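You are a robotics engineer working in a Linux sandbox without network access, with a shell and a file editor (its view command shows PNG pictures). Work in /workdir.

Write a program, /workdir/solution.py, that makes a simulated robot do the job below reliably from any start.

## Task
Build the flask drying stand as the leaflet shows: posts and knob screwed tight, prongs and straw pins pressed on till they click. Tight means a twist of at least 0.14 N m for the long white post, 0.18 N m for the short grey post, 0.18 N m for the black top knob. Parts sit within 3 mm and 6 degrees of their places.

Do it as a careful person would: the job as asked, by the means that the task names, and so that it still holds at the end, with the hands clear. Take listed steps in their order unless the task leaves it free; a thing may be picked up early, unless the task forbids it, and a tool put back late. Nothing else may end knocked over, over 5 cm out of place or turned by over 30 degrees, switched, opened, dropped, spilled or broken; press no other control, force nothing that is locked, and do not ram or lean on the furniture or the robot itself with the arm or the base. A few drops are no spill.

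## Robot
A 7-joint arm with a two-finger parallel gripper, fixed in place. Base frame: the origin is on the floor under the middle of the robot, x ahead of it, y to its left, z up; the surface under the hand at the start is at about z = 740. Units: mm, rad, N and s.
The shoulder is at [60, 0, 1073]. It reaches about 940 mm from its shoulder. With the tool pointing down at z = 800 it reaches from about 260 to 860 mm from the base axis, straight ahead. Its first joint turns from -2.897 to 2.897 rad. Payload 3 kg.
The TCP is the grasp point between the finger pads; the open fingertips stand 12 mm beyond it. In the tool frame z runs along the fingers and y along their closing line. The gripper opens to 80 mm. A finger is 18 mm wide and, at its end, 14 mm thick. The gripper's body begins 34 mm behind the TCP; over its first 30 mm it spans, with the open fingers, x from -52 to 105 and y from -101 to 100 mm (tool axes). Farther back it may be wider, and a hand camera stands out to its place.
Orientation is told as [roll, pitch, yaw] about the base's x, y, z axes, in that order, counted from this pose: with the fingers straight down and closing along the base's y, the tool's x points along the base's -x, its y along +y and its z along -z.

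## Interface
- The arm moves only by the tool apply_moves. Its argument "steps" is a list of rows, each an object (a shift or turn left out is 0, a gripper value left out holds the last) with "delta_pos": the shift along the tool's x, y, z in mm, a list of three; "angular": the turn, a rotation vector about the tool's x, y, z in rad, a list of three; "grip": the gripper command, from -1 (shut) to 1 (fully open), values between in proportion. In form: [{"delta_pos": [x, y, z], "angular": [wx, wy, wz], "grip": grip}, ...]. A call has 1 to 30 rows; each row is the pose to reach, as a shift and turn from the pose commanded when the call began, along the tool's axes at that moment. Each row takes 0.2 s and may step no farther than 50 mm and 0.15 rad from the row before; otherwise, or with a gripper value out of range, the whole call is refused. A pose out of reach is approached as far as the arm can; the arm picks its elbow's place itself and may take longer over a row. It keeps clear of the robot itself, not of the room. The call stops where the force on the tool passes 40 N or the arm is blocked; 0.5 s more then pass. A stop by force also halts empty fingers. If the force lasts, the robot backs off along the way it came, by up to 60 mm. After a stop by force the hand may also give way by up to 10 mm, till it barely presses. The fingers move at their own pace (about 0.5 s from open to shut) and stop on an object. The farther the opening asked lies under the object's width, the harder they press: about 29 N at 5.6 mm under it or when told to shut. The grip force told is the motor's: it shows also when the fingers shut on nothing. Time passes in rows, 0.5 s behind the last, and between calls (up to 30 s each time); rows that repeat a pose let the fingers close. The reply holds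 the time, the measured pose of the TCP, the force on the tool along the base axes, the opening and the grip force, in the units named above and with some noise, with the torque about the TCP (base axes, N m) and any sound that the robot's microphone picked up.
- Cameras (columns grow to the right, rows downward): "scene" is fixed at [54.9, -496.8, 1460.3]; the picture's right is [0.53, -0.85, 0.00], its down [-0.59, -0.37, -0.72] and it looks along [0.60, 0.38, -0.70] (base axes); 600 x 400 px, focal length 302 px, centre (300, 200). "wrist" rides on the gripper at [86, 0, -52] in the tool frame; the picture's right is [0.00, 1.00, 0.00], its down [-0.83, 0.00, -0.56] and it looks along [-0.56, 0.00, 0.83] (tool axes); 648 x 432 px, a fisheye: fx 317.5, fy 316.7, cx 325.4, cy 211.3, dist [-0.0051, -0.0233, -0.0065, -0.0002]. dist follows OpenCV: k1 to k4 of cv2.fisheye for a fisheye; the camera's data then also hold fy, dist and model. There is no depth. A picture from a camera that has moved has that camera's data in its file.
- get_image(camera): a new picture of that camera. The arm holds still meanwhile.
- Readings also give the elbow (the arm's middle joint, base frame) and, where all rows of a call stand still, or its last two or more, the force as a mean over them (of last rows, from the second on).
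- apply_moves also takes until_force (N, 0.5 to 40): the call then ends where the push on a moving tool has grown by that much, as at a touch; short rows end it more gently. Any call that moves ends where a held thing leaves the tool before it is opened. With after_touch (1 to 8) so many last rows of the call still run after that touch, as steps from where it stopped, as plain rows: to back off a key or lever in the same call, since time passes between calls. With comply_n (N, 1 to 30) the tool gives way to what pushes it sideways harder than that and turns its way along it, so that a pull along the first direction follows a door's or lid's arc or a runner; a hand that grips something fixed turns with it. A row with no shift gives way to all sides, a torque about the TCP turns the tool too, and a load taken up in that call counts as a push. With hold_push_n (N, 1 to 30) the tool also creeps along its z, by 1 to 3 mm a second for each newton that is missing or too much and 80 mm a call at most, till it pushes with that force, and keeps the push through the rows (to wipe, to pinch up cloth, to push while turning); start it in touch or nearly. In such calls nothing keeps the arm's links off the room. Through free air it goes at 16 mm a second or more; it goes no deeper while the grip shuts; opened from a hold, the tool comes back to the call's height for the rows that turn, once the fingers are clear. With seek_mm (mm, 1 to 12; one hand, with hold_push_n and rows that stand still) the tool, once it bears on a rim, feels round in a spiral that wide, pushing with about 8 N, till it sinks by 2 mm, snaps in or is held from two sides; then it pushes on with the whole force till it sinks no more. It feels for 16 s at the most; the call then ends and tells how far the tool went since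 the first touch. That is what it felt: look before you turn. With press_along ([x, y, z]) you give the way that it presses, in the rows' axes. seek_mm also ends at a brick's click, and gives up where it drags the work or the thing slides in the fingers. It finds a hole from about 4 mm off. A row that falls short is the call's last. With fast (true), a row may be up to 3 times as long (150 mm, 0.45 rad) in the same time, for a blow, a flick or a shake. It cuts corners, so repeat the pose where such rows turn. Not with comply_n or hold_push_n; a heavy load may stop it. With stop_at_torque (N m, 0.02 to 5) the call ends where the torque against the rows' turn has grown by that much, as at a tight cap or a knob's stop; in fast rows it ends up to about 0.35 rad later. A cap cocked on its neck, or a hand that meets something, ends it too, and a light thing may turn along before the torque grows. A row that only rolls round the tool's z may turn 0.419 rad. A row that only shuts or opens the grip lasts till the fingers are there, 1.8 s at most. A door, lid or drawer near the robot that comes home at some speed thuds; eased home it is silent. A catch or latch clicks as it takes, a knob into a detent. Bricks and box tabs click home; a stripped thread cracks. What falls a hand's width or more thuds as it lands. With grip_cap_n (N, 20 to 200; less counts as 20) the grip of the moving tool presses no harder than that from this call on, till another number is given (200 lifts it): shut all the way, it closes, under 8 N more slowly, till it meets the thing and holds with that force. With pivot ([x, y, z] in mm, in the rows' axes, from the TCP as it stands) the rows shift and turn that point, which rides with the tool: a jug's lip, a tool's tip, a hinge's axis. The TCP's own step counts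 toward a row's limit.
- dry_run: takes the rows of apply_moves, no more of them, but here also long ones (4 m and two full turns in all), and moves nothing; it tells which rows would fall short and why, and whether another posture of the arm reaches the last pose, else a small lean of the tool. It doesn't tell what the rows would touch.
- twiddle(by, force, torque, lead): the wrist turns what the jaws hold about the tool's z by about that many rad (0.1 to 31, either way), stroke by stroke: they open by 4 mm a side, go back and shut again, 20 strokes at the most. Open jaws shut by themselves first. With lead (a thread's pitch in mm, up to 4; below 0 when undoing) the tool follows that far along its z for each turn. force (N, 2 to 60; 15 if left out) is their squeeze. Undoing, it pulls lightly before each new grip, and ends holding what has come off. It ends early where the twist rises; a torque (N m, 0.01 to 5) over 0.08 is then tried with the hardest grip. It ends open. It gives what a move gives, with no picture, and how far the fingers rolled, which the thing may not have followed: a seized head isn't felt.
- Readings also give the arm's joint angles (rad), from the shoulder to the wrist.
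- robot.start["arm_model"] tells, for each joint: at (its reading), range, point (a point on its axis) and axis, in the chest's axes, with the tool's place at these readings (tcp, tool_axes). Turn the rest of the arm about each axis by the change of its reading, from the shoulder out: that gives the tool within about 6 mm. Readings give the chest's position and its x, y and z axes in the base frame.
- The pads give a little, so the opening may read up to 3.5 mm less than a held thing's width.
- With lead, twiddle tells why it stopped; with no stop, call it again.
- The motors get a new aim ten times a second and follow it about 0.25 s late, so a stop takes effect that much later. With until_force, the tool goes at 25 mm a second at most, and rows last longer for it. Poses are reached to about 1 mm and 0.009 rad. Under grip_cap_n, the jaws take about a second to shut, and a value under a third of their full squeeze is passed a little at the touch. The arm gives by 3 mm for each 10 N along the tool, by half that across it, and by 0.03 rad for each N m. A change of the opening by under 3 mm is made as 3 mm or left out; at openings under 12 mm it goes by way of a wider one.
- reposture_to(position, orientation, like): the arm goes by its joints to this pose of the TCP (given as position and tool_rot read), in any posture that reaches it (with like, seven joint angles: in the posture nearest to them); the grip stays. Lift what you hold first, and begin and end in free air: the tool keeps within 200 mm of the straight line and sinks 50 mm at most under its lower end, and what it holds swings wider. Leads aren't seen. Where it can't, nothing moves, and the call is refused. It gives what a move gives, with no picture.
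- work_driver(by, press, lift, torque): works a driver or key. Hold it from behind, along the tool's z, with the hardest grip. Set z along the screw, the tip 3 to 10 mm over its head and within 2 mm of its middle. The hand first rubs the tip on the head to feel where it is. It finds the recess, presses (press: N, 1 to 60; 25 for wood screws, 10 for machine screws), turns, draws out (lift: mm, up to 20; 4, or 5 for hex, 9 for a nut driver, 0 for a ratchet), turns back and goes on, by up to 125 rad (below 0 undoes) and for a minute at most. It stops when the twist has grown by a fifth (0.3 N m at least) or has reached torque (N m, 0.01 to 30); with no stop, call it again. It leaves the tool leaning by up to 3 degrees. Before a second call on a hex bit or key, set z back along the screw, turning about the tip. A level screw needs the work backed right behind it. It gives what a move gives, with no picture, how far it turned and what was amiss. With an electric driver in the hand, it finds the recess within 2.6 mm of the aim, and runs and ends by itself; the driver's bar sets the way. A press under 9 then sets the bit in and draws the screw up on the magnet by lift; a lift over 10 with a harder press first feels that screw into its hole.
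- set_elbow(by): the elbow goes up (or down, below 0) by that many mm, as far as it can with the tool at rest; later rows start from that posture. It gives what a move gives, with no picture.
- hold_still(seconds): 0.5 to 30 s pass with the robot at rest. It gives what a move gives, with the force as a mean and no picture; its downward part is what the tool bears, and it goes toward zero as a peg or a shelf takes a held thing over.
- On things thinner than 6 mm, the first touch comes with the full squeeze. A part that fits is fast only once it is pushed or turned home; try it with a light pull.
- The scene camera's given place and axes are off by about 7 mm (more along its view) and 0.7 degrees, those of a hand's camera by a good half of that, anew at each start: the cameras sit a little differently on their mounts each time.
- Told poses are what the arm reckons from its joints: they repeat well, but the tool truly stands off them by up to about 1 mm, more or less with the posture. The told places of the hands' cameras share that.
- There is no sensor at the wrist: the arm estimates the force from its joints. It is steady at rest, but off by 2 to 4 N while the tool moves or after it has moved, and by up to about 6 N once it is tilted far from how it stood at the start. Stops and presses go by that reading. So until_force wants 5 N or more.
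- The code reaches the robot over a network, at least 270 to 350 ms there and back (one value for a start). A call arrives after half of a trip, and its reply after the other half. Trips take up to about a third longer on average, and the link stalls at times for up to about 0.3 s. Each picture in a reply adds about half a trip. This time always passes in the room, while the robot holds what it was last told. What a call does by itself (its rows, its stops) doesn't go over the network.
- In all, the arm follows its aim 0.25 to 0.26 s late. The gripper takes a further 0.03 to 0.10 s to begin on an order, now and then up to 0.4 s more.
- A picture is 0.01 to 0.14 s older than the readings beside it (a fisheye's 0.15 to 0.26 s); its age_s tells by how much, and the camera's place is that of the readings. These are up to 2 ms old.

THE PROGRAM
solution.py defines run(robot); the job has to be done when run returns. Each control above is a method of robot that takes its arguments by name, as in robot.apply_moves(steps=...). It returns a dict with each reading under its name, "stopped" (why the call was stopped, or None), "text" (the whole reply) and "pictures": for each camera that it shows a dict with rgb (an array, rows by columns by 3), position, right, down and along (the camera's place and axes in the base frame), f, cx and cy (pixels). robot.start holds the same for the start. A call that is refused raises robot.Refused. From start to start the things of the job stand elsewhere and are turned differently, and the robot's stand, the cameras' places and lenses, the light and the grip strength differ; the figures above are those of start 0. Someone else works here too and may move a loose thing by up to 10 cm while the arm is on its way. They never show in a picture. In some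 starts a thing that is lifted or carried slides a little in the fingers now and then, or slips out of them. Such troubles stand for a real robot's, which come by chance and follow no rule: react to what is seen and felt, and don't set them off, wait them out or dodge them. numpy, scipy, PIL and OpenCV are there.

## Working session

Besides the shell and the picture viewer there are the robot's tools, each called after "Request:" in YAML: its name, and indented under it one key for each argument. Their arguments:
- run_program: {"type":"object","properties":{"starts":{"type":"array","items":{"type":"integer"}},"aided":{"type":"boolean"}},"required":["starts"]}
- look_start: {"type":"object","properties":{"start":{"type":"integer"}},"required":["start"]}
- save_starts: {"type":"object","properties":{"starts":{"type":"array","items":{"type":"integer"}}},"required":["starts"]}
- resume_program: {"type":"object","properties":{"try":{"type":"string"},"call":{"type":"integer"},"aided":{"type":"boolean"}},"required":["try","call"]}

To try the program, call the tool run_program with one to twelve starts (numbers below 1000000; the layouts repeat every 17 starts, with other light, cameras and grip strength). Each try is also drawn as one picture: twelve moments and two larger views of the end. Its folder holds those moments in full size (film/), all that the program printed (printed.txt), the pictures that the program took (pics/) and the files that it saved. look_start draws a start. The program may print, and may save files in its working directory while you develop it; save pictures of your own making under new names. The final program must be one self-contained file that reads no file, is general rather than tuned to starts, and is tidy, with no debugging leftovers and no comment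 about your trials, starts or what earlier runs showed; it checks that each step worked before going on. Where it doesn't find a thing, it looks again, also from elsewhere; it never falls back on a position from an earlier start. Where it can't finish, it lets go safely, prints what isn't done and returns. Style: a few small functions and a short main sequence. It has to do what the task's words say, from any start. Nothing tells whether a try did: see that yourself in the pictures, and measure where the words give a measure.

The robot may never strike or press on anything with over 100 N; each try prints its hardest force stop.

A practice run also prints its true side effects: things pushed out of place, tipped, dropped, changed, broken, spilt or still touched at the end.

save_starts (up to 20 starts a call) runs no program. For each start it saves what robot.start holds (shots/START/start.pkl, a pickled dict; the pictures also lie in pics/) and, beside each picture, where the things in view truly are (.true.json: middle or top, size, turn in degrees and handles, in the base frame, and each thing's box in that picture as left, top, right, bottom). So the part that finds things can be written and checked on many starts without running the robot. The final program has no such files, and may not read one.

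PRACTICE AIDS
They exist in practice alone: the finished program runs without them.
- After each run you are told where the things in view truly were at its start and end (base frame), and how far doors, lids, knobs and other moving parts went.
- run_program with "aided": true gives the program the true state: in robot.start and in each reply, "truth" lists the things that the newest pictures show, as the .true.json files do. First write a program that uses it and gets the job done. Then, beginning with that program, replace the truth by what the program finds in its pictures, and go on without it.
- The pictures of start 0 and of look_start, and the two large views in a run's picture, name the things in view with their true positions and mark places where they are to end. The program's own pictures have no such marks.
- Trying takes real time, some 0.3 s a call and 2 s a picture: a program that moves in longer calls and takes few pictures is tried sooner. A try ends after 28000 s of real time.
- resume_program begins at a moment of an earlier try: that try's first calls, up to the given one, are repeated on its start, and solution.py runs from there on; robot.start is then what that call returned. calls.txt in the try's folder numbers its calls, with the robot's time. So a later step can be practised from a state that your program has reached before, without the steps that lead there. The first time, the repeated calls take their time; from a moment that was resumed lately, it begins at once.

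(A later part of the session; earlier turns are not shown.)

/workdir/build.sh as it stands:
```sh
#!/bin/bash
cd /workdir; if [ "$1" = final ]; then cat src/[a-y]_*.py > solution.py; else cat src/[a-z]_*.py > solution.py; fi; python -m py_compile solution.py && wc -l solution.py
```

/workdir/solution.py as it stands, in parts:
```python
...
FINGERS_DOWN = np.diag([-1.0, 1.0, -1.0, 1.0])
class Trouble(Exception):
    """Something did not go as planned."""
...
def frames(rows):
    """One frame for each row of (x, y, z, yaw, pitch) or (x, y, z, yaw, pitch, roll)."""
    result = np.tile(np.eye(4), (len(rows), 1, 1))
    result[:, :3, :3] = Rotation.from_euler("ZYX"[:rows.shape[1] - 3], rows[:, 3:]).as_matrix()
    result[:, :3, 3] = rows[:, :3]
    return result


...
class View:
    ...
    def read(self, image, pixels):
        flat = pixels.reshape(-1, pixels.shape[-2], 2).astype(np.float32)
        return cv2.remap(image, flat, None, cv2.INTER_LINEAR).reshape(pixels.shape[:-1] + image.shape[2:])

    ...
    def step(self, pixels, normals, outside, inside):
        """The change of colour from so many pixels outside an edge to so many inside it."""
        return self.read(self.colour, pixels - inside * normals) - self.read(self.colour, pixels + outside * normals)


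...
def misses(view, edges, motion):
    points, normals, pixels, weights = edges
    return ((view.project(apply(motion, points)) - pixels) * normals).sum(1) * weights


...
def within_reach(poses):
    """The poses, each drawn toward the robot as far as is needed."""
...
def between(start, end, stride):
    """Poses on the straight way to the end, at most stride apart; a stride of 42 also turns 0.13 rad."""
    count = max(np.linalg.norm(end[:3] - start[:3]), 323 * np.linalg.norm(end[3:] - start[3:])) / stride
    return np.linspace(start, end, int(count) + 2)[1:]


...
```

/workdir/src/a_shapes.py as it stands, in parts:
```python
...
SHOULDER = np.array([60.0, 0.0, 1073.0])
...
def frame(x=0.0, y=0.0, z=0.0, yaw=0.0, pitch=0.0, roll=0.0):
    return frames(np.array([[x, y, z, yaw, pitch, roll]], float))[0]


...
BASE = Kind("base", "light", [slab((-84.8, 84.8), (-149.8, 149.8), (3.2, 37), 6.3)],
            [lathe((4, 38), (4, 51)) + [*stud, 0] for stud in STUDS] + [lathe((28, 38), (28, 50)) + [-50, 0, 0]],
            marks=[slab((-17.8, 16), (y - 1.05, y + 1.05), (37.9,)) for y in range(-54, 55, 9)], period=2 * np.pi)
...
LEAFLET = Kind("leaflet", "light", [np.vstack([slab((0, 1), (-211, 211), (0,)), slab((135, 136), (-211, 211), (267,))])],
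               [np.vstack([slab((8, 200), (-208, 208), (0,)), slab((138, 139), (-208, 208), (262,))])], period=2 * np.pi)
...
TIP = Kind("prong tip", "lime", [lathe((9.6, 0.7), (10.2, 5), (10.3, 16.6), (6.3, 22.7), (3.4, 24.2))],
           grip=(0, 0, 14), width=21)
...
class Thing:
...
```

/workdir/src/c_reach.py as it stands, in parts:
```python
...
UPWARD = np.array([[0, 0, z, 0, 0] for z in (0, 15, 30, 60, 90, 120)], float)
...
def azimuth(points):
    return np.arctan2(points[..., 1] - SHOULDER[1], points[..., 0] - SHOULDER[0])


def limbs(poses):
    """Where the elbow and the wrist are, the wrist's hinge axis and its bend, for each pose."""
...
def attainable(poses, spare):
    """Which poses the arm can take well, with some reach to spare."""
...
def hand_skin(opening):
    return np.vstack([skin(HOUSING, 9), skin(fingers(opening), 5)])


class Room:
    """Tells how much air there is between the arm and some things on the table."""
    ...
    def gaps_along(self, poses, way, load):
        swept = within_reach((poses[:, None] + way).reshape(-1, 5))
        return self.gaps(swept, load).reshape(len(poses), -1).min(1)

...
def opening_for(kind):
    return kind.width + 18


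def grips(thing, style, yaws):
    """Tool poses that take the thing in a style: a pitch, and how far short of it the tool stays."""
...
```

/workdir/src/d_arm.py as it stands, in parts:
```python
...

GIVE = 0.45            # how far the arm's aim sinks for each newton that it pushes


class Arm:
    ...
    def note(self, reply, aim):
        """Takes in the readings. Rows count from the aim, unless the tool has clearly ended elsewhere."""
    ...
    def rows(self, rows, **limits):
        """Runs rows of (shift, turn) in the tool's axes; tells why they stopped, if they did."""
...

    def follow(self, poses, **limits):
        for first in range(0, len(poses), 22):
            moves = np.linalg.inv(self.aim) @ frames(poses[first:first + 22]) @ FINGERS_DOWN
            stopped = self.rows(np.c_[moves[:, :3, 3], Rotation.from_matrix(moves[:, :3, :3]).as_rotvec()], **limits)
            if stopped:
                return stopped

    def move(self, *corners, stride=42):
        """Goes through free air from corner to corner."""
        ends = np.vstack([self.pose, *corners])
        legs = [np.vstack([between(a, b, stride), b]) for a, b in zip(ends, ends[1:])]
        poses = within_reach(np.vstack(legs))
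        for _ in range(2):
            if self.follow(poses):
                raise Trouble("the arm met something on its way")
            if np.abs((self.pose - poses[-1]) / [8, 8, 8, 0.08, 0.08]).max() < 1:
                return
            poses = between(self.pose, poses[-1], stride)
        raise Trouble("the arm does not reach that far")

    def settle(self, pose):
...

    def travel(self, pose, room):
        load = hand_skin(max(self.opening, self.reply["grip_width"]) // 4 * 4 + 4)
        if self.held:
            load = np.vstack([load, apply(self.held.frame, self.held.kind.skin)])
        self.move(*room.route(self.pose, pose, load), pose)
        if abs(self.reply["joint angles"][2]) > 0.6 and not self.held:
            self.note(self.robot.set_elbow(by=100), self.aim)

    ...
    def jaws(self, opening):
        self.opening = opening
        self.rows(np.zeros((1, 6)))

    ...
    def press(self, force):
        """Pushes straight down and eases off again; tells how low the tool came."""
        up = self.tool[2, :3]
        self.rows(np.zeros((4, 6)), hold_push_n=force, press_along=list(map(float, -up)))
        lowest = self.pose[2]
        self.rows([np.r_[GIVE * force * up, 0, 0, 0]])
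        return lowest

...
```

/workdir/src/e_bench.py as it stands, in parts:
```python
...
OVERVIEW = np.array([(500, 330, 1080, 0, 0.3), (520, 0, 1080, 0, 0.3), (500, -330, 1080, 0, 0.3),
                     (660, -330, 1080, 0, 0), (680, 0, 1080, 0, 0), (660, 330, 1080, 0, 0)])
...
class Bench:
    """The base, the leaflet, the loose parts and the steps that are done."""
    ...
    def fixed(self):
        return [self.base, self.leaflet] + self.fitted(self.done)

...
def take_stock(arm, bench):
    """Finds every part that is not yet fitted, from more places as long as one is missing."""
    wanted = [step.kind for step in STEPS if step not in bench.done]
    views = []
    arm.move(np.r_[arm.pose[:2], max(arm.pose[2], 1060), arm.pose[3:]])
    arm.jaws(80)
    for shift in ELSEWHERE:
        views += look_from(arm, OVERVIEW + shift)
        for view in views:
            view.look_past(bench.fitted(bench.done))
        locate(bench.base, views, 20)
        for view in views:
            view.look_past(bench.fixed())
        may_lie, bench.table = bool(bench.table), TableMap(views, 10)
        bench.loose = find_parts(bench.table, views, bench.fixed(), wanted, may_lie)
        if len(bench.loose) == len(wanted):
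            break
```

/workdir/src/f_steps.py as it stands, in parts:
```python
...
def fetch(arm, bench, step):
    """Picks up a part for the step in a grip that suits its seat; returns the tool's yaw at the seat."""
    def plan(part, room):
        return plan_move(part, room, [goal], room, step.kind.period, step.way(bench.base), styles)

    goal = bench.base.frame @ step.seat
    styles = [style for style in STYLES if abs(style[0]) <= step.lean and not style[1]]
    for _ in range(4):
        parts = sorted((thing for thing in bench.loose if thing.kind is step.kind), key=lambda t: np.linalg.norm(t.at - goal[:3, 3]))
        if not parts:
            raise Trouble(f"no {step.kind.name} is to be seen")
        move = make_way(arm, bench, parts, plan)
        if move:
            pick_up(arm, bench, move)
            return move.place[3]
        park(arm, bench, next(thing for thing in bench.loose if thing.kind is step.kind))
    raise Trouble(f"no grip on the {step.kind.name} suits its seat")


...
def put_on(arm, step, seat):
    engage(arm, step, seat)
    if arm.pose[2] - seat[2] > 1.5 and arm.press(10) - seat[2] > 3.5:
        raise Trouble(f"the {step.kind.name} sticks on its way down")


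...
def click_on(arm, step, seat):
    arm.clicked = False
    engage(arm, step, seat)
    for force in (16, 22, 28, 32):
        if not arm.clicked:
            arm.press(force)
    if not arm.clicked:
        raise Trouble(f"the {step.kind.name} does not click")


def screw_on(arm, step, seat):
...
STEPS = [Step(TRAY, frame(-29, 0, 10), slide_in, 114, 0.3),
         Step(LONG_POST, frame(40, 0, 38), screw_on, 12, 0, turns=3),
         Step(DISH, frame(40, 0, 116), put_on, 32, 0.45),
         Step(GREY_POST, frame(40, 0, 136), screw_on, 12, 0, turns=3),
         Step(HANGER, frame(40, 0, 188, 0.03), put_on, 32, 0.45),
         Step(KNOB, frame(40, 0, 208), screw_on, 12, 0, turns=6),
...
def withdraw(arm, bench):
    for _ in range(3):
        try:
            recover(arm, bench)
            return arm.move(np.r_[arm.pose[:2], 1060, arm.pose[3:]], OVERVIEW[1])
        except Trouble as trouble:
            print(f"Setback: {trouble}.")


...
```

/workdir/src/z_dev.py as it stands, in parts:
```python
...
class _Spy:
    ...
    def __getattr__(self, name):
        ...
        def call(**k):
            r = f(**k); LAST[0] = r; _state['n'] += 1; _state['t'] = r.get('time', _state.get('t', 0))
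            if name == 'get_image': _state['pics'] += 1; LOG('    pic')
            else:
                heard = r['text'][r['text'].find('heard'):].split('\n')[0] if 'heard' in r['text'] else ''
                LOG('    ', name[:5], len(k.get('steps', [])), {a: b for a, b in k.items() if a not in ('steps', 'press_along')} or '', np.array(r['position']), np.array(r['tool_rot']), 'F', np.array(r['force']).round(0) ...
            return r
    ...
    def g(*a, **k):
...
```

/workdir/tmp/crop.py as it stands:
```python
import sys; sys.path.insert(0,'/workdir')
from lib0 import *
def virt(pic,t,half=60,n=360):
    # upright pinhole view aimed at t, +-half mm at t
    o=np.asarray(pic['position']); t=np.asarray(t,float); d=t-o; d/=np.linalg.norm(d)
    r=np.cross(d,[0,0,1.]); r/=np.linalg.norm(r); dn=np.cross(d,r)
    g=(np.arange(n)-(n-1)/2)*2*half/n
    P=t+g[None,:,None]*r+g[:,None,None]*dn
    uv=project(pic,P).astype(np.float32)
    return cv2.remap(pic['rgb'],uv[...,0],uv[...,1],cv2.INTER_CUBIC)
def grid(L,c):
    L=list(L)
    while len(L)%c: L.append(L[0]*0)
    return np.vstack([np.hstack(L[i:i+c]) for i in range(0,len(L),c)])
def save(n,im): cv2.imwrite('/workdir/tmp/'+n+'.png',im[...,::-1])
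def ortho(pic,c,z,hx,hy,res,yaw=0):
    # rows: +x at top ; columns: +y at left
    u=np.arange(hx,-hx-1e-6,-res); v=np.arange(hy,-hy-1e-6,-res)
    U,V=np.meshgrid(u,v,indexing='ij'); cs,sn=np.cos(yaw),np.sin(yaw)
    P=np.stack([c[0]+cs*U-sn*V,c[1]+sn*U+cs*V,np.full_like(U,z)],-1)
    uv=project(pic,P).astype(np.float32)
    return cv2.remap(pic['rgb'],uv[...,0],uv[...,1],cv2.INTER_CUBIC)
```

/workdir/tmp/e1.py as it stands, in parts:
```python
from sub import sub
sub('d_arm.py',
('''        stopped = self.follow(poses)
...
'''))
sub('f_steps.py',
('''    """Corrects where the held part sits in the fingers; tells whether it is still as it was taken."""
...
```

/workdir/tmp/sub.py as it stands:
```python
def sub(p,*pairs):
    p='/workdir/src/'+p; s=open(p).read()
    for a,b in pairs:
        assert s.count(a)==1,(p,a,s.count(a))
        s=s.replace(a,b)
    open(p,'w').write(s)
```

```bash
cd /workdir; cat tmp/sub.py; cat tmp/t42.py; grep -n "cannot be reached" runs/029_start51/log.txt | head -3; tmp/before 029_start51 "cannot be reached" 32; for s in 30 31 38; do echo == $s; W=150 tmp/lg 029_start$s "carry_out (8" 45 | sed -n '/> engage/,/pic/p'; W=150 tmp/lg 029_start$s "carry_out (7" 45 | sed -n '/> engage/,/pic/p' | head -12; done
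```

```text
def sub(p,*pairs):
    p='/workdir/src/'+p; s=open(p).read()
    for a,b in pairs:
        assert s.count(a)==1,(p,a,s.count(a))
        s=s.replace(a,b)
    open(p,'w').write(s)
from dv import *
for s in (1,8,10):
    W=world(s); b=Bench(); b.base,b.leaflet=W[:2]; b.loose=W[2:]
    for t in b.loose:
        r=np.linalg.norm((t.at-SHOULDER)[:2])
        if r<800: continue
        room=Room(b.fixed()); out=[]
        for st in STYLES:
            P=grips(t,st,azimuth(t.at)+YAWS); g=room.gaps_along(P,UPWARD,hand_skin(opening_for(t.kind))); span=np.linalg.norm(limbs(P)[1]-SHOULDER,axis=1)
            a=attainable(P)
            k=(span<713)&(g>=6)
            if k.any(): out.append(f'{st}: n{(a&(g>=6)).sum()}/{k.sum()} g{g[k].max():.0f} s{span[k].min():.0f}')
        print(s,t.kind.name,t.at.round(),round(r),out)
918:[ 634 p116 t1150.4] ! fetch the prong tip cannot be reached
919:[ 634 p116 t1150.4] ! carry_out the prong tip cannot be reached
943:[ 650 p122 t1179.4] ! fetch the prong tip cannot be reached
[ 615 p109 t1118.3] pic
[ 615 p109 t1118.3] < target [876.76 295.64 740. ] 0.0
[ 616 p109 t1120.8] apply 5 [877.2 295.5 804.3] [0. 0.6 3.13] F [-1. 0. -0.] Tz -0.21 w 39.2 j [ 0.29 -0.87 0.52 -2.26] 
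[ 617 p110 t1120.8] pic
[ 617 p110 t1120.8] ! confirm the prong tip is not where it was
[ 617 p110 t1120.8] ! pick_up the prong tip is not where it was
[ 617 p110 t1120.8] ! fetch the prong tip is not where it was
[ 617 p110 t1120.8] ! carry_out the prong tip is not where it was
[ 617 p110 t1120.8] > recover 
[ 618 p110 t1122.6] apply 1 [877.2 295.5 804.3] [0. 0.6 3.13] F [-1. 0. -0.] Tz -0.21 w 57.0 j [ 0.29 -0.87 0.52 -2.26] 
[ 619 p110 t1124.3] apply 4 [877.5 295.6 859.6] [0. 0.6 3.13] F [-0. -0. -1.] Tz -0.22 w 57.0 j [ 0.31 -0.86 0.56 -2.27] 
[ 619 p110 t1124.3] > take_stock 
[ 620 p110 t1126.4] apply 6 [ 876.9 296.3 1062.2] [-0. 0.6 3.13] F [-1. 1. -2.] Tz -0.15 w 57.0 j [ 0.47 -0.76 0.84 -2.44] 
[ 621 p110 t1127.7] apply 1 [ 877. 296.2 1061.8] [0. 0.6 3.13] F [-1. 1. -2.] Tz -0.16 w 80.1 j [ 0.47 -0.76 0.84 -2.44] 
[ 622 p110 t1133.0] apply 22 [ 544.5 326.6 1078. ] [-0.01 0.33 0.37] F [ 1. -1. -2.] Tz -0.19 w 80.1 j [0.21 0. 1.57 0.24] 
[ 623 p110 t1134.7] apply 4 [ 499.2 330.6 1082.2] [ 0. 0.3 -0. ] F [ 1. -2. -2.] Tz -0.1 w 80.1 j [0.2 0.14 1.43 0.57] 
[ 624 p111 t1134.7] pic
[ 625 p111 t1138.1] apply 9 [ 519. 0.6 1082.4] [ 0. 0.3 -0. ] F [-1. 0. -0.] Tz -0.17 w 80.1 j [-0.09 -0.01 1.43 0.01] 
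[ 626 p112 t1138.1] pic
[ 627 p112 t1141.3] apply 9 [ 498.3 -329.6 1082.1] [ 0. 0.3 -0. ] F [-0. -1. -2.] Tz -0.15 w 80.1 j [-0.39 -0.11 1.42 -0.58] 
[ 628 p113 t1141.3] pic
[ 629 p113 t1143.8] apply 5 [ 661. -329.2 1081.8] [ 0. -0. -0.] F [ 0. -0. -1.] Tz -0.14 w 80.1 j [-0.31 0.14 1.27 -0.58] 
[ 630 p114 t1143.8] pic
[ 631 p114 t1147.2] apply 9 [ 680.3 1. 1082.7] [-0. -0.01 -0. ] F [-1. -0. -2.] Tz -0.14 w 80.1 j [-0.12 0.03 1.16 -0.01] 
[ 632 p115 t1147.2] pic
[ 633 p115 t1150.4] apply 9 [ 661.2 329.9 1080.6] [-0. -0.01 -0. ] F [-0. 0. -1.] Tz -0.21 w 80.1 j [ 0.07 -0.04 1.26 0.52] 
[ 634 p116 t1150.4] pic
[ 634 p116 t1150.4] < base [725.92 -19.59 740. ] 0.0014849870361473311 leaflet [905.96 -19.32 740. ] mount [ 2.97 -2.77 4.57 0.01 0. -0.01] [0. 0. 1.53]
[ 634 p116 t1150.4] < prong tip [928.06 232.78 740. ] 0.0
[ 634 p116 t1150.4] > stand_up 
[ 634 p116 t1150.4] > carry_out (16, 'prong tip')
[ 634 p116 t1150.4] > fetch 
[ 634 p116 t1150.4] ! fetch the prong tip cannot be reached
[ 634 p116 t1150.4] ! carry_out the prong tip cannot be reached
== 30
[ 451 p 72 t 816.4] > engage 
[ 452 p 72 t 819.8] apply 12 {'until_force': 10} [669.1 26.5 870.1] [-0. 0. 0.92] F [-1. 0. 2.] Tz 0.04 w 2.7 j [ 0.04 -0.03 0.69 -0.85] TOUCH12 
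[ 453 p 72 t 821.6] apply 4 {'until_force': 10} [669.1 26.5 870. ] [-0. 0. 0.92] F [-1. 2. 2.] Tz -0.05 w 2.7 j [ 0.04 -0.03 0.69 -0.85] TOUCH4 
[ 454 p 72 t 823.2] apply 4 {'hold_push_n': 16} [669.1 26.6 865. ] [-0.01 0. 0.92] F [-1. 2. 8.] Tz 0.12 w 2.7 j [ 0.04 -0.03 0.68 -0.85] heard: snap
[ 455 p 72 t 824.2] apply 1 [668.7 26.8 865.1] [-0. 0. 0.92] F [ 0. 2. -6.] Tz 0.13 w 2.7 j [ 0.04 -0.03 0.68 -0.85] 
[ 456 p 72 t 825.8] apply 1 [669.2 26.7 865.4] [-0. 0. 0.92] F [-1. 2. 1.] Tz 0.15 w 21.8 j [ 0.04 -0.03 0.68 -0.85] 
[ 457 p 72 t 827.4] apply 4 [669.4 26.3 923.7] [-0. 0. 0.92] F [1. 0. 0.] Tz 0.0 w 21.8 j [ 0.04 -0.03 0.8 -0.86] 
[ 458 p 73 t 827.4] pic
== 31
[ 415 p 66 t 775.0] > engage 
[ 416 p 66 t 778.5] apply 12 {'until_force': 10} [667.1 39.6 868.8] [-0.01 -0.01 -0.8 ] F [-1. -2. 2.] Tz 0.05 w 2.8 j [ 0.22 -0.18 0.69 0.98] TOUCH12
[ 417 p 66 t 780.6] apply 5 {'until_force': 10} [667.6 38.5 868.4] [ 0. 0. -0.81] F [-1. 0. 2.] Tz -0.01 w 2.8 j [ 0.23 -0.15 0.69 0.98] TOUCH5 
[ 418 p 66 t 782.2] apply 4 {'hold_push_n': 16} [668.5 39.7 867.2] [ 0. 0. -0.81] F [-5. -1. 15.] Tz 0.0 w 2.8 j [ 0.22 -0.16 0.69 0.98] 
[ 419 p 66 t 783.3] apply 1 [667.5 39.3 867.5] [ 0. -0. -0.81] F [-2. -2. 3.] Tz 0.03 w 2.8 j [ 0.22 -0.16 0.69 0.98] 
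[ 420 p 66 t 785.0] apply 4 {'hold_push_n': 22} [668.3 39.5 863.5] [ 0. 0. -0.81] F [-4. -2. 21.] Tz 0.0 w 2.8 j [ 0.22 -0.16 0.69 0.98] heard: snap
[ 421 p 66 t 786.1] apply 1 [667.6 39. 863.7] [ 0. -0. -0.81] F [ 0. -2. 2.] Tz 0.08 w 2.8 j [ 0.22 -0.16 0.68 0.98] 
[ 422 p 66 t 787.5] apply 1 [667.4 40.4 863.8] [ 0. 0. -0.81] F [-0. -2. 1.] Tz 0.09 w 22.0 j [ 0.22 -0.16 0.68 0.99] 
[ 423 p 66 t 789.1] apply 4 [667. 40.2 918.5] [ 0. 0. -0.81] F [-2. -0. 1.] Tz -0.05 w 22.0 j [ 0.23 -0.12 0.79 0.96] 
[ 424 p 67 t 789.1] pic
[ 392 p 61 t 734.7] > engage 
[ 393 p 61 t 737.4] apply 12 {'until_force': 10} [669.3 -73.3 875.9] [ 0. 0.3 -1.69] F [-2. -0. 2.] Tz -0.11 w 2.8 j [0.19 0.31 0.76 1.27] TOUCH8 
[ 394 p 61 t 740.1] apply 9 {'until_force': 10} [668.9 -73.4 868.4] [-0. 0.3 -1.69] F [-2. -0. 2.] Tz -0.02 w 2.8 j [0.19 0.31 0.75 1.26] TOUCH9 
[ 395 p 61 t 742.3] apply 5 {'until_force': 10} [669. -73.5 868.2] [-0. 0.3 -1.69] F [-2. -1. 2.] Tz 0.01 w 2.8 j [0.18 0.31 0.75 1.26] TOUCH5 
[ 396 p 61 t 744.0] apply 4 {'hold_push_n': 16} [669.8 -73.7 863.8] [-0. 0.3 -1.69] F [-4. -1. 11.] Tz 0.05 w 2.8 j [0.18 0.32 0.75 1.26] heard: snap
[ 397 p 61 t 745.0] apply 1 [668.7 -73.6 863.8] [-0. 0.3 -1.69] F [-1. 0. -6.] Tz 0.06 w 2.8 j [0.18 0.32 0.74 1.26] 
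[ 398 p 61 t 747.2] apply 1 [669.2 -73.5 864.3] [-0.01 0.3 -1.69] F [-1. 0. -1.] Tz 0.04 w 22.0 j [0.18 0.31 0.75 1.26] 
[ 399 p 61 t 748.9] apply 4 [669.8 -73. 922.3] [ 0. 0.29 -1.69] F [-1. 1. 0.] Tz -0.17 w 22.0 j [0.17 0.3 0.85 1.29] 
[ 400 p 62 t 748.9] pic
== 38
[ 534 p107 t1078.9] > engage 
[ 535 p107 t1082.4] apply 12 {'until_force': 10} [668.1 36.1 868.6] [-0. 0. -0.8] F [0. 0. 2.] Tz -0.03 w 3.0 j [-0.2 0.13 0.7 0.77] TOUCH12 
[ 536 p107 t1084.4] apply 5 {'until_force': 10} [667.7 36.4 868.7] [-0. -0. -0.8] F [-1. -0. 2.] Tz -0.02 w 3.0 j [-0.2 0.13 0.69 0.78] TOUCH5 
[ 537 p107 t1086.1] apply 4 {'hold_push_n': 16} [667.7 36.6 864.1] [-0. -0.01 -0.8 ] F [ 0. -0. 10.] Tz -0.01 w 3.0 j [-0.2 0.13 0.68 0.78] heard: sna
[ 538 p107 t1087.3] apply 1 [666.8 36.7 864.3] [ 0. 0. -0.8] F [ 0. 1. -5.] Tz -0.06 w 3.0 j [-0.19 0.14 0.68 0.77] 
[ 539 p107 t1089.4] apply 1 [667.1 36.6 864.8] [ 0. 0. -0.81] F [1. 2. 2.] Tz -0.09 w 22.0 j [-0.19 0.14 0.69 0.77] 
[ 540 p107 t1091.1] apply 4 [667.2 36.5 923.1] [ 0. 0. -0.8] F [2. 2. 2.] Tz 0.0 w 22.0 j [-0.21 0.11 0.8 0.78] 
[ 541 p108 t1091.1] pic
[ 513 p102 t1044.8] > engage 
[ 514 p102 t1048.3] apply 12 {'until_force': 10} [667.7 -76. 868.6] [ 0. -0. 0.75] F [2. 1. 3.] Tz 0.02 w 3.0 j [-0.07 0.06 0.7 -0.92] TOUCH12 
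[ 515 p102 t1050.5] apply 4 {'until_force': 10} [667.8 -76.2 868.5] [ 0. -0. 0.75] F [1. 1. 2.] Tz -0.03 w 3.0 j [-0.07 0.06 0.7 -0.92] TOUCH4 
[ 516 p102 t1052.2] apply 4 {'hold_push_n': 16} [667.8 -76.3 863.8] [ 0. -0. 0.75] F [ 0. 4. 10.] Tz 0.08 w 3.0 j [-0.07 0.06 0.68 -0.92] heard: snap
[ 517 p102 t1053.2] apply 1 [666.4 -75.7 863.7] [ 0. -0.01 0.76] F [ 3. 2. -4.] Tz 0.06 w 3.0 j [-0.07 0.06 0.68 -0.92] 
[ 518 p102 t1054.9] apply 1 [666.4 -75.8 863.7] [ 0. -0.01 0.76] F [ 0. 2. -1.] Tz 0.06 w 22.0 j [-0.07 0.06 0.68 -0.92] 
[ 519 p102 t1056.5] apply 4 [666.8 -76.7 921.6] [ 0. -0.01 0.76] F [1. 1. 2.] Tz -0.09 w 22.0 j [-0.07 0.04 0.79 -0.92] 
[ 520 p103 t1056.5] pic
```

```bash
cd /workdir/tmp; cat dv.py | head -40; cat > t43.py <<'E'
from dv import *
b=Bench(); b.base=Thing(BASE,frame(725.9,-19.6,740)); b.leaflet=Thing(LEAFLET,frame(906,-19.3,740)); b.done=STEPS[:16]
t=Thing(TIP,frame(928.06,232.78,740)); b.loose=[t]; room=Room(b.fixed())
for st in [(p,s) for p in (0.7,0.78,0.85,0.95,1.05) for s in (7,10,12,14)]:
    P=grips(t,st,azimuth(t.at)+np.radians(np.arange(160,200,5))); g=room.gaps_along(P,UPWARD,hand_skin(opening_for(t.kind))); span=np.linalg.norm(limbs(P)[1]-SHOULDER,axis=1)
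    k=span.argmin(); p=st[0]
    print(st,P[k].round(2),'span',span[k].round(1),'gap',g[k].round(),'past axis',round(12*np.sin(p)+9*np.cos(p)-st[1],1), attainable(P,-10)[k])
E
python t43.py
```

```text
import sys,pickle,json,glob,importlib,os
sys.path.insert(0,'/workdir/tmp')
src=''.join(open(f).read() for f in sorted(glob.glob('/workdir/src/[a-y]_*.py')))
exec(compile(src,'all','exec'))
from crop import save, grid as tile
from st import truth
np.set_printoptions(precision=2,suppress=True,linewidth=200)
def tool_of(p):
    A=np.c_[p['right'],p['down'],p['along']]; C=np.array([[0,1,0],[-0.8290,0,-0.5592],[-0.5592,0,0.8290]]).T
    T=np.eye(4); T[:3,:3]=Rotation.from_matrix(A@C.T).as_matrix(); T[:3,3]=np.array(p['position'])-T[:3,:3]@[86,0,-52]; return T
def mkview(p,mount=np.zeros(6),w=80):
    v=View(p,tool_of(p),w,mount); v.rgb=p['rgb']; return v
def loadpic(f):
    j=json.load(open(f.replace('.png','.json'))); j['rgb']=cv2.imread(f)[...,::-1].copy(); return j
def zoom(v,things,n=420,half=None,edges=False):
    P=np.vstack(things[0].pieces()[:len(things[0].kind.body)]); uv=v.project(P); c=(uv.min(0)+uv.max(0))/2; half=half or (uv.max(0)-uv.min(0)).max()/2*1.25+4
    s=n/2/half; M=np.array([[-s,0,n/2+s*c[0]],[0,-s,n/2+s*c[1]]])
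    im=cv2.warpAffine(v.rgb,M,(n,n),flags=cv2.INTER_CUBIC)
    for t in things:
        p,nn,m=v.outline(t,half/25)
        for q in v.project(p): cv2.circle(im,tuple(np.round((M@[*q,1])*16).astype(int)),18,(255,0,0),-1,cv2.LINE_AA,4)
    return im
def overlay(v,things):
    im=v.rgb.copy(); im[v.free==0]//=2
    for t in things:
        for q in v.project(v.outline(t)[0]): 
            x,y=np.round(q).astype(int)
            if 0<=x<648 and 0<=y<432: im[y,x]=(255,0,0)
    return im[::-1,::-1].copy()
from scipy.spatial import cKDTree
def measure(v,t,reach=2.5):
    p,n,px,w=edges_near(v,t,reach); k=w>0.5; return px[k],n[k]
def icp(v,t,obs):
    px,n0=obs
    if not len(px): return np.zeros(0)
    p,n,m=v.outline(t,1); uv=v.project(p); d,i=cKDTree(np.c_[uv,3*n]).query(np.c_[px,3*n0]); return np.clip(((uv[i]-px)*n[i]).sum(1),-4,4)
def survey_of(s):
    m=np.load(f'/workdir/tmp/m{s}.npy'); P=pickle.load(open(f'/workdir/runs/011_start{s}/P.pkl','rb'))
    return [mkview(p,m[:6]) for p in P],Thing(BASE,frame(m[6],m[7],740,m[8]))

(0.7, 7) [921.3  230.97 756.98   3.4    0.7 ] span 723.6 gap -44.0 past axis 7.6 True
(0.7, 10) [918.4  230.19 756.98   3.4    0.7 ] span 720.7 gap -44.0 past axis 4.6 True
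(0.7, 12) [916.47 229.67 756.98   3.4    0.7 ] span 718.8 gap -44.0 past axis 2.6 True
(0.7, 14) [914.54 229.15 756.98   3.4    0.7 ] span 716.9 gap -44.0 past axis 0.6 True
(0.78, 7) [921.3  230.97 756.86   3.4    0.78] span 721.5 gap -44.0 past axis 7.8 True
(0.78, 10) [918.4  230.19 756.86   3.4    0.78] span 718.7 gap -44.0 past axis 4.8 True
(0.78, 12) [916.47 229.67 756.86   3.4    0.78] span 716.8 gap -44.0 past axis 2.8 True
(0.78, 14) [914.54 229.15 756.86   3.4    0.78] span 714.9 gap -44.0 past axis 0.8 True
(0.85, 7) [921.17 231.56 756.68   3.32   0.85] span 721.3 gap -44.0 past axis 8.0 True
(0.85, 10) [918.66 229.36 756.68   3.49   0.85] span 718.5 gap -45.0 past axis 5.0 True
(0.85, 12) [916.24 230.69 756.68   3.32   0.85] span 716.6 gap -43.0 past axis 3.0 True
(0.85, 14) [914.54 229.15 756.68   3.4    0.85] span 714.7 gap -44.0 past axis 1.0 True
(0.95, 7) [921.09 233.39 756.3    3.05   0.95] span 721.8 gap -25.0 past axis 8.0 False
(0.95, 10) [918.06 232.78 756.3    3.14   0.95] span 719.1 gap -37.0 past axis 5.0 False
(0.95, 12) [916.06 232.78 756.3    3.14   0.95] span 717.3 gap -36.0 past axis 3.0 False
(0.95, 14) [914.06 232.78 756.3    3.14   0.95] span 715.5 gap -36.0 past axis 1.0 False
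(1.05, 7) [921.09 233.39 755.78   3.05   1.05] span 722.1 gap -26.0 past axis 7.9 False
(1.05, 10) [918.1  233.65 755.78   3.05   1.05] span 719.5 gap -26.0 past axis 4.9 False
(1.05, 12) [916.11 233.82 755.78   3.05   1.05] span 717.7 gap -26.0 past axis 2.9 False
(1.05, 14) [914.11 234.   755.78   3.05   1.05] span 715.9 gap -25.0 past axis 0.9 False
```

```bash
cd /workdir/tmp; python - <<'E'
from sub import sub
sub('d_arm.py',
('''each newton that it pushes
''','''each newton that it pushes
HOME, HOME_POSTURE = np.array([520, 0, 1080, 0, 0.3]), [0, -0.1, 0, 1.6, 0, 1.4, 0]
'''),
('''    def follow(self, poses, **limits):
        for first in range(0, len(poses), 22):
            moves = np.linalg.inv(self.aim) @ frames(poses[first:first + 22]) @ FINGERS_DOWN
            stopped = self.rows(np.c_[moves[:, :3, 3], Rotation.from_matrix(moves[:, :3, :3]).as_rotvec()], **limits)
            if stopped:
                return stopped
''','''    def misses(self, poses):
        """How far the tool is from each pose; under 1 is as good as there."""
        return np.abs((self.pose - poses) / [8, 8, 8, 0.08, 0.08]).max(-1)

    def follow(self, poses, **limits):
        """Goes through the poses as far as it can; tells why it was stopped, if it was."""
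        for stretch in np.split(poses, range(22, len(poses), 22)):
            moves = np.linalg.inv(self.aim) @ frames(stretch) @ FINGERS_DOWN
            stopped = self.rows(np.c_[moves[:, :3, 3], Rotation.from_matrix(moves[:, :3, :3]).as_rotvec()], **limits)
            if stopped or self.misses(stretch[-1]) > 1:
                return stopped
'''),
('''        """Goes through free air from corner to corner."""
''','''        """Goes through free air from corner to corner; backs off if the arm cannot get there."""
'''),
('''        poses = within_reach(np.vstack(legs))
        for _ in range(2):
            if self.follow(poses):
                raise Trouble("the arm met something on its way")
            if np.abs((self.pose - poses[-1]) / [8, 8, 8, 0.08, 0.08]).max() < 1:
                return
            poses = between(self.pose, poses[-1], stride)
        raise Trouble("the arm does not reach that far")
''','''        poses = ahead = within_reach(np.vstack(legs))
        for _ in range(2):
            if self.follow(ahead):
                raise Trouble("the arm met something on its way")
            if self.misses(poses[-1]) < 1:
                return
            nearest = self.misses(poses).argmin()
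            ahead = np.vstack([between(self.pose, poses[nearest], stride), poses[nearest + 1:]])
        self.follow(between(self.pose, poses[nearest::-1][:4][-1], stride))
        raise Trouble("the arm does not reach that far")
'''),
('''    def travel(self, pose, room):
''','''    def twist(self):
        """How far the upper arm has turned out of its plain posture."""
        return abs(self.reply["joint angles"][2])

    def go_home(self):
        """Goes high over the table, and there back into the plain posture."""
        self.move(np.r_[self.pose[:2], max(self.pose[2], 1060), self.pose[3:]], HOME)
        if self.twist() > 0.6:
            here = dict(position=self.reply["position"], orientation=self.reply["tool_rot"])
            self.note(self.robot.reposture_to(**here, like=HOME_POSTURE), self.aim)

    def travel(self, pose, room):
        if self.twist() > 1.5 and not self.held:
            self.go_home()
'''),
('''        if abs(self.reply["joint angles"][2]) > 0.6 and not self.held:''','''        if self.twist() > 0.6 and not self.held:'''))
sub('e_bench.py',('''    arm.move(np.r_[arm.pose[:2], max(arm.pose[2], 1060), arm.pose[3:]])
    arm.jaws(80)
''','''    arm.go_home()
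    arm.jaws(80)
'''))
sub('f_steps.py',('''    if arm.pose[2] - seat[2] > 1.5 and arm.press(10) - seat[2] > 3.5:
        raise Trouble(f"the {step.kind.name} sticks on its way down")
''','''    for _ in range(4):
        if arm.pose[2] - seat[2] < 1.5 or arm.press(10) - seat[2] < 3.5:
            return
    raise Trouble(f"the {step.kind.name} sticks on its way down")
'''),
('''        raise Trouble(f"the {step.kind.name} does not click")
''','''        raise Trouble(f"the {step.kind.name} does not click")
    arm.press(16)
'''),
('''            return arm.move(np.r_[arm.pose[:2], 1060, arm.pose[3:]], OVERVIEW[1])
''','''            return arm.go_home()
'''))
sub('z_dev.py',("np.array(r['joint angles'])[[2, 4, 5, 6]]","np.array(r['joint angles'])"))
E
cd ..; cat > tmp/x1.py <<'E'
def build(arm, bench):
    print(arm.reply['joint angles']); arm.go_home(); print(arm.reply['text']); print(arm.pose, arm.on_aim)
    look = arm.move
    for p in OVERVIEW: arm.move(p); print(arm.reply['joint angles'])
E
./build.sh; cat tmp/x1.py >> solution.py; python - <<'E'
import json
print(open('/workdir/runs/029_start41/calls.txt').read().split('\n')[285:290])
E
```

```text
1333 solution.py
['286 563.1 s apply_moves', '287 566.4 s apply_moves', '288 567.4 s apply_moves', '289 568.9 s apply_moves', '290 570.0 s apply_moves']
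```

Request:
resume_program:
  try: "029_start41"
  call: 286

```text
start 41: the program ran to its end; ended at 594 s after 11 calls; force stops 0; side effects: none; picture: runs/030_start41/film.png
truly, at the start (base frame, mm): white drip tray middle [409.0, 186.0, 750.0], turned -19.0 degrees; green prong tip middle [626.0, 291.0, 752.0], turned -43.0 degrees; green prong tip middle [799.0, 182.0, 752.0], turned 20.0 degrees; green prong tip middle [480.0, -223.0, 752.0], turned -38.0 degrees; green prong tip middle [538.0, -144.0, 752.0], turned 36.0 degrees; brush cup middle [814.0, 271.0, 776.0], turned 39.0 degrees; green lid dish middle [538.0, -25.0, 750.0], turned -66.0 degrees; seal hanger middle [564.0, -377.0, 750.0], turned 162.0 degrees; flask prong middle [700.0, 240.0, 809.0], turned 111.0 degrees; flask prong middle [941.0, 190.0, 809.0], turned 102.0 degrees; flask prong middle [808.0, -439.0, 809.0], turned 22.0 degrees; flask prong middle [613.0, -511.0, 809.0], turned -173.0 degrees; straw pin middle [666.0, 124.0, 790.0], turned -111.0 degrees; straw pin middle [589.0, 93.0, 790.0], turned -97.0 degrees; long white post middle [413.0, -432.0, 795.0], turned -101.0 degrees; short grey post middle [747.0, -315.0, 782.0], turned 53.0 degrees
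truly, at the end (base frame, mm): white drip tray middle [683.0, -120.0, 758.0], turned -90.0 degrees; green prong tip middle [626.0, 291.0, 752.0], turned -43.0 degrees; green prong tip middle [799.0, 182.0, 752.0], turned 20.0 degrees; green prong tip middle [480.0, -223.0, 752.0], turned -38.0 degrees; green prong tip middle [481.0, 51.0, 752.0], turned 50.0 degrees; brush cup middle [814.0, 271.0, 776.0], turned 39.0 degrees; green lid dish middle [765.0, -120.0, 866.0], turned -85.0 degrees; seal hanger middle [771.0, -130.0, 938.0], turned 33.0 degrees; flask prong middle [700.0, 240.0, 809.0], turned 111.0 degrees; flask prong middle [941.0, 190.0, 809.0], turned 102.0 degrees; flask prong middle [808.0, -439.0, 809.0], turned 22.0 degrees; flask prong middle [613.0, -511.0, 809.0], turned -173.0 degrees; straw pin middle [666.0, 124.0, 790.0], turned -111.0 degrees; straw pin middle [589.0, 93.0, 790.0], turned -97.0 degrees; long white post middle [765.0, -120.0, 833.0], turned -60.0 degrees; short grey post middle [765.0, -120.0, 918.0], turned 98.0 degrees
[-2.496, -1.175, 1.698, 1.342, 1.155, 1.543, -0.449]
time: 569.9
position: [520.3, -0.5, 1079.7]
tool_rot: [0.007, 0.296, 0.002]
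force: [2.2, -1.4, 0.5]
wrist_torque: [0.02, 0.2, 0.12]
grip_width: 79.7
grasp_force: 0.0
joint angles: [-0.049, -0.087, 0.044, 2.105, 0.009, 1.421, -0.009]
elbow: [114.9, 0.9, 1394.9]
chest position: [-0.1, -0.1, 1072.9]
chest axes: [[1.0, 0.0, 0.0], [0.0, 1.0, 0.0], [0.0, 0.0, 1.0]]
[ 520.3   -0.5 1079.7    0.     0.3] True
[0.258, 0.152, 0.346, 1.826, 0.12, 1.417, 0.567]
[-0.042, -0.086, 0.042, 2.107, 0.007, 1.415, -0.009]
[-0.339, 0.159, -0.265, 1.82, -0.122, 1.417, -0.579]
[-0.346, 0.438, -0.199, 1.449, 0.093, 1.265, -0.559]
[0.016, 0.209, -0.019, 1.768, 0.007, 1.164, -0.009]
[0.37, 0.429, 0.166, 1.456, -0.072, 1.264, 0.541]
Not done: drip tray, long white post, lid dish, short grey post, seal hanger, top knob, brush cup, straw pin, straw pin, flask prong, flask prong, flask prong, flask prong, prong tip, prong tip, prong tip, prong tip.
```

```bash
cd /workdir; cut -c1-200 runs/030_start41/log.txt | head -5; cd tmp; python -c "
from sub import sub
sub('d_arm.py',('[0, -0.1, 0, 1.6, 0, 1.4, 0]','[0, -0.1, 0, 2.1, 0, 1.4, 0]'))"; cd ..; ./build.sh
```

```text
[   1 p  0 t 566.1]      apply 11  [ 520.2   -0.7 1080. ] [0.01 0.3  0.  ] F [ 1. -1.  1.] Tz 0.11 w 79.7 j [-1.73 -1.07  1.27  2.03  0.81  1.82 -0.73]  
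[   2 p  0 t 569.9]      repos 0 {'position': [520.2, -0.7, 1080.0], 'orientation': [0.005, 0.299, 0.003], 'like': [0, -0.1, 0, 1.6, 0, 1.4, 0]} [ 520.3   -0.5 1079.7] [0.01 0.3  0.  ] F [ 2. -1.  0.]
[   3 p  0 t 573.4]      apply 9  [ 500.2  328.4 1081.7] [0.01 0.3  0.01] F [0. 0. 1.] Tz -0.02 w 79.7 j [0.26 0.15 0.35 1.83 0.12 1.42 0.57]  
[   4 p  0 t 576.9]      apply 9  [ 520.6    1.4 1078.4] [0.01 0.29 0.01] F [ 2. -2. -0.] Tz 0.0 w 79.7 j [-0.04 -0.09  0.04  2.11  0.01  1.42 -0.01]  
[   5 p  0 t 579.5]      apply 9  [ 500.6 -330.4 1078.6] [0.01 0.29 0.01] F [ 2. -0.  0.] Tz 0.06 w 79.7 j [-0.34  0.16 -0.27  1.82 -0.12  1.42 -0.58]  
1333 solution.py
```

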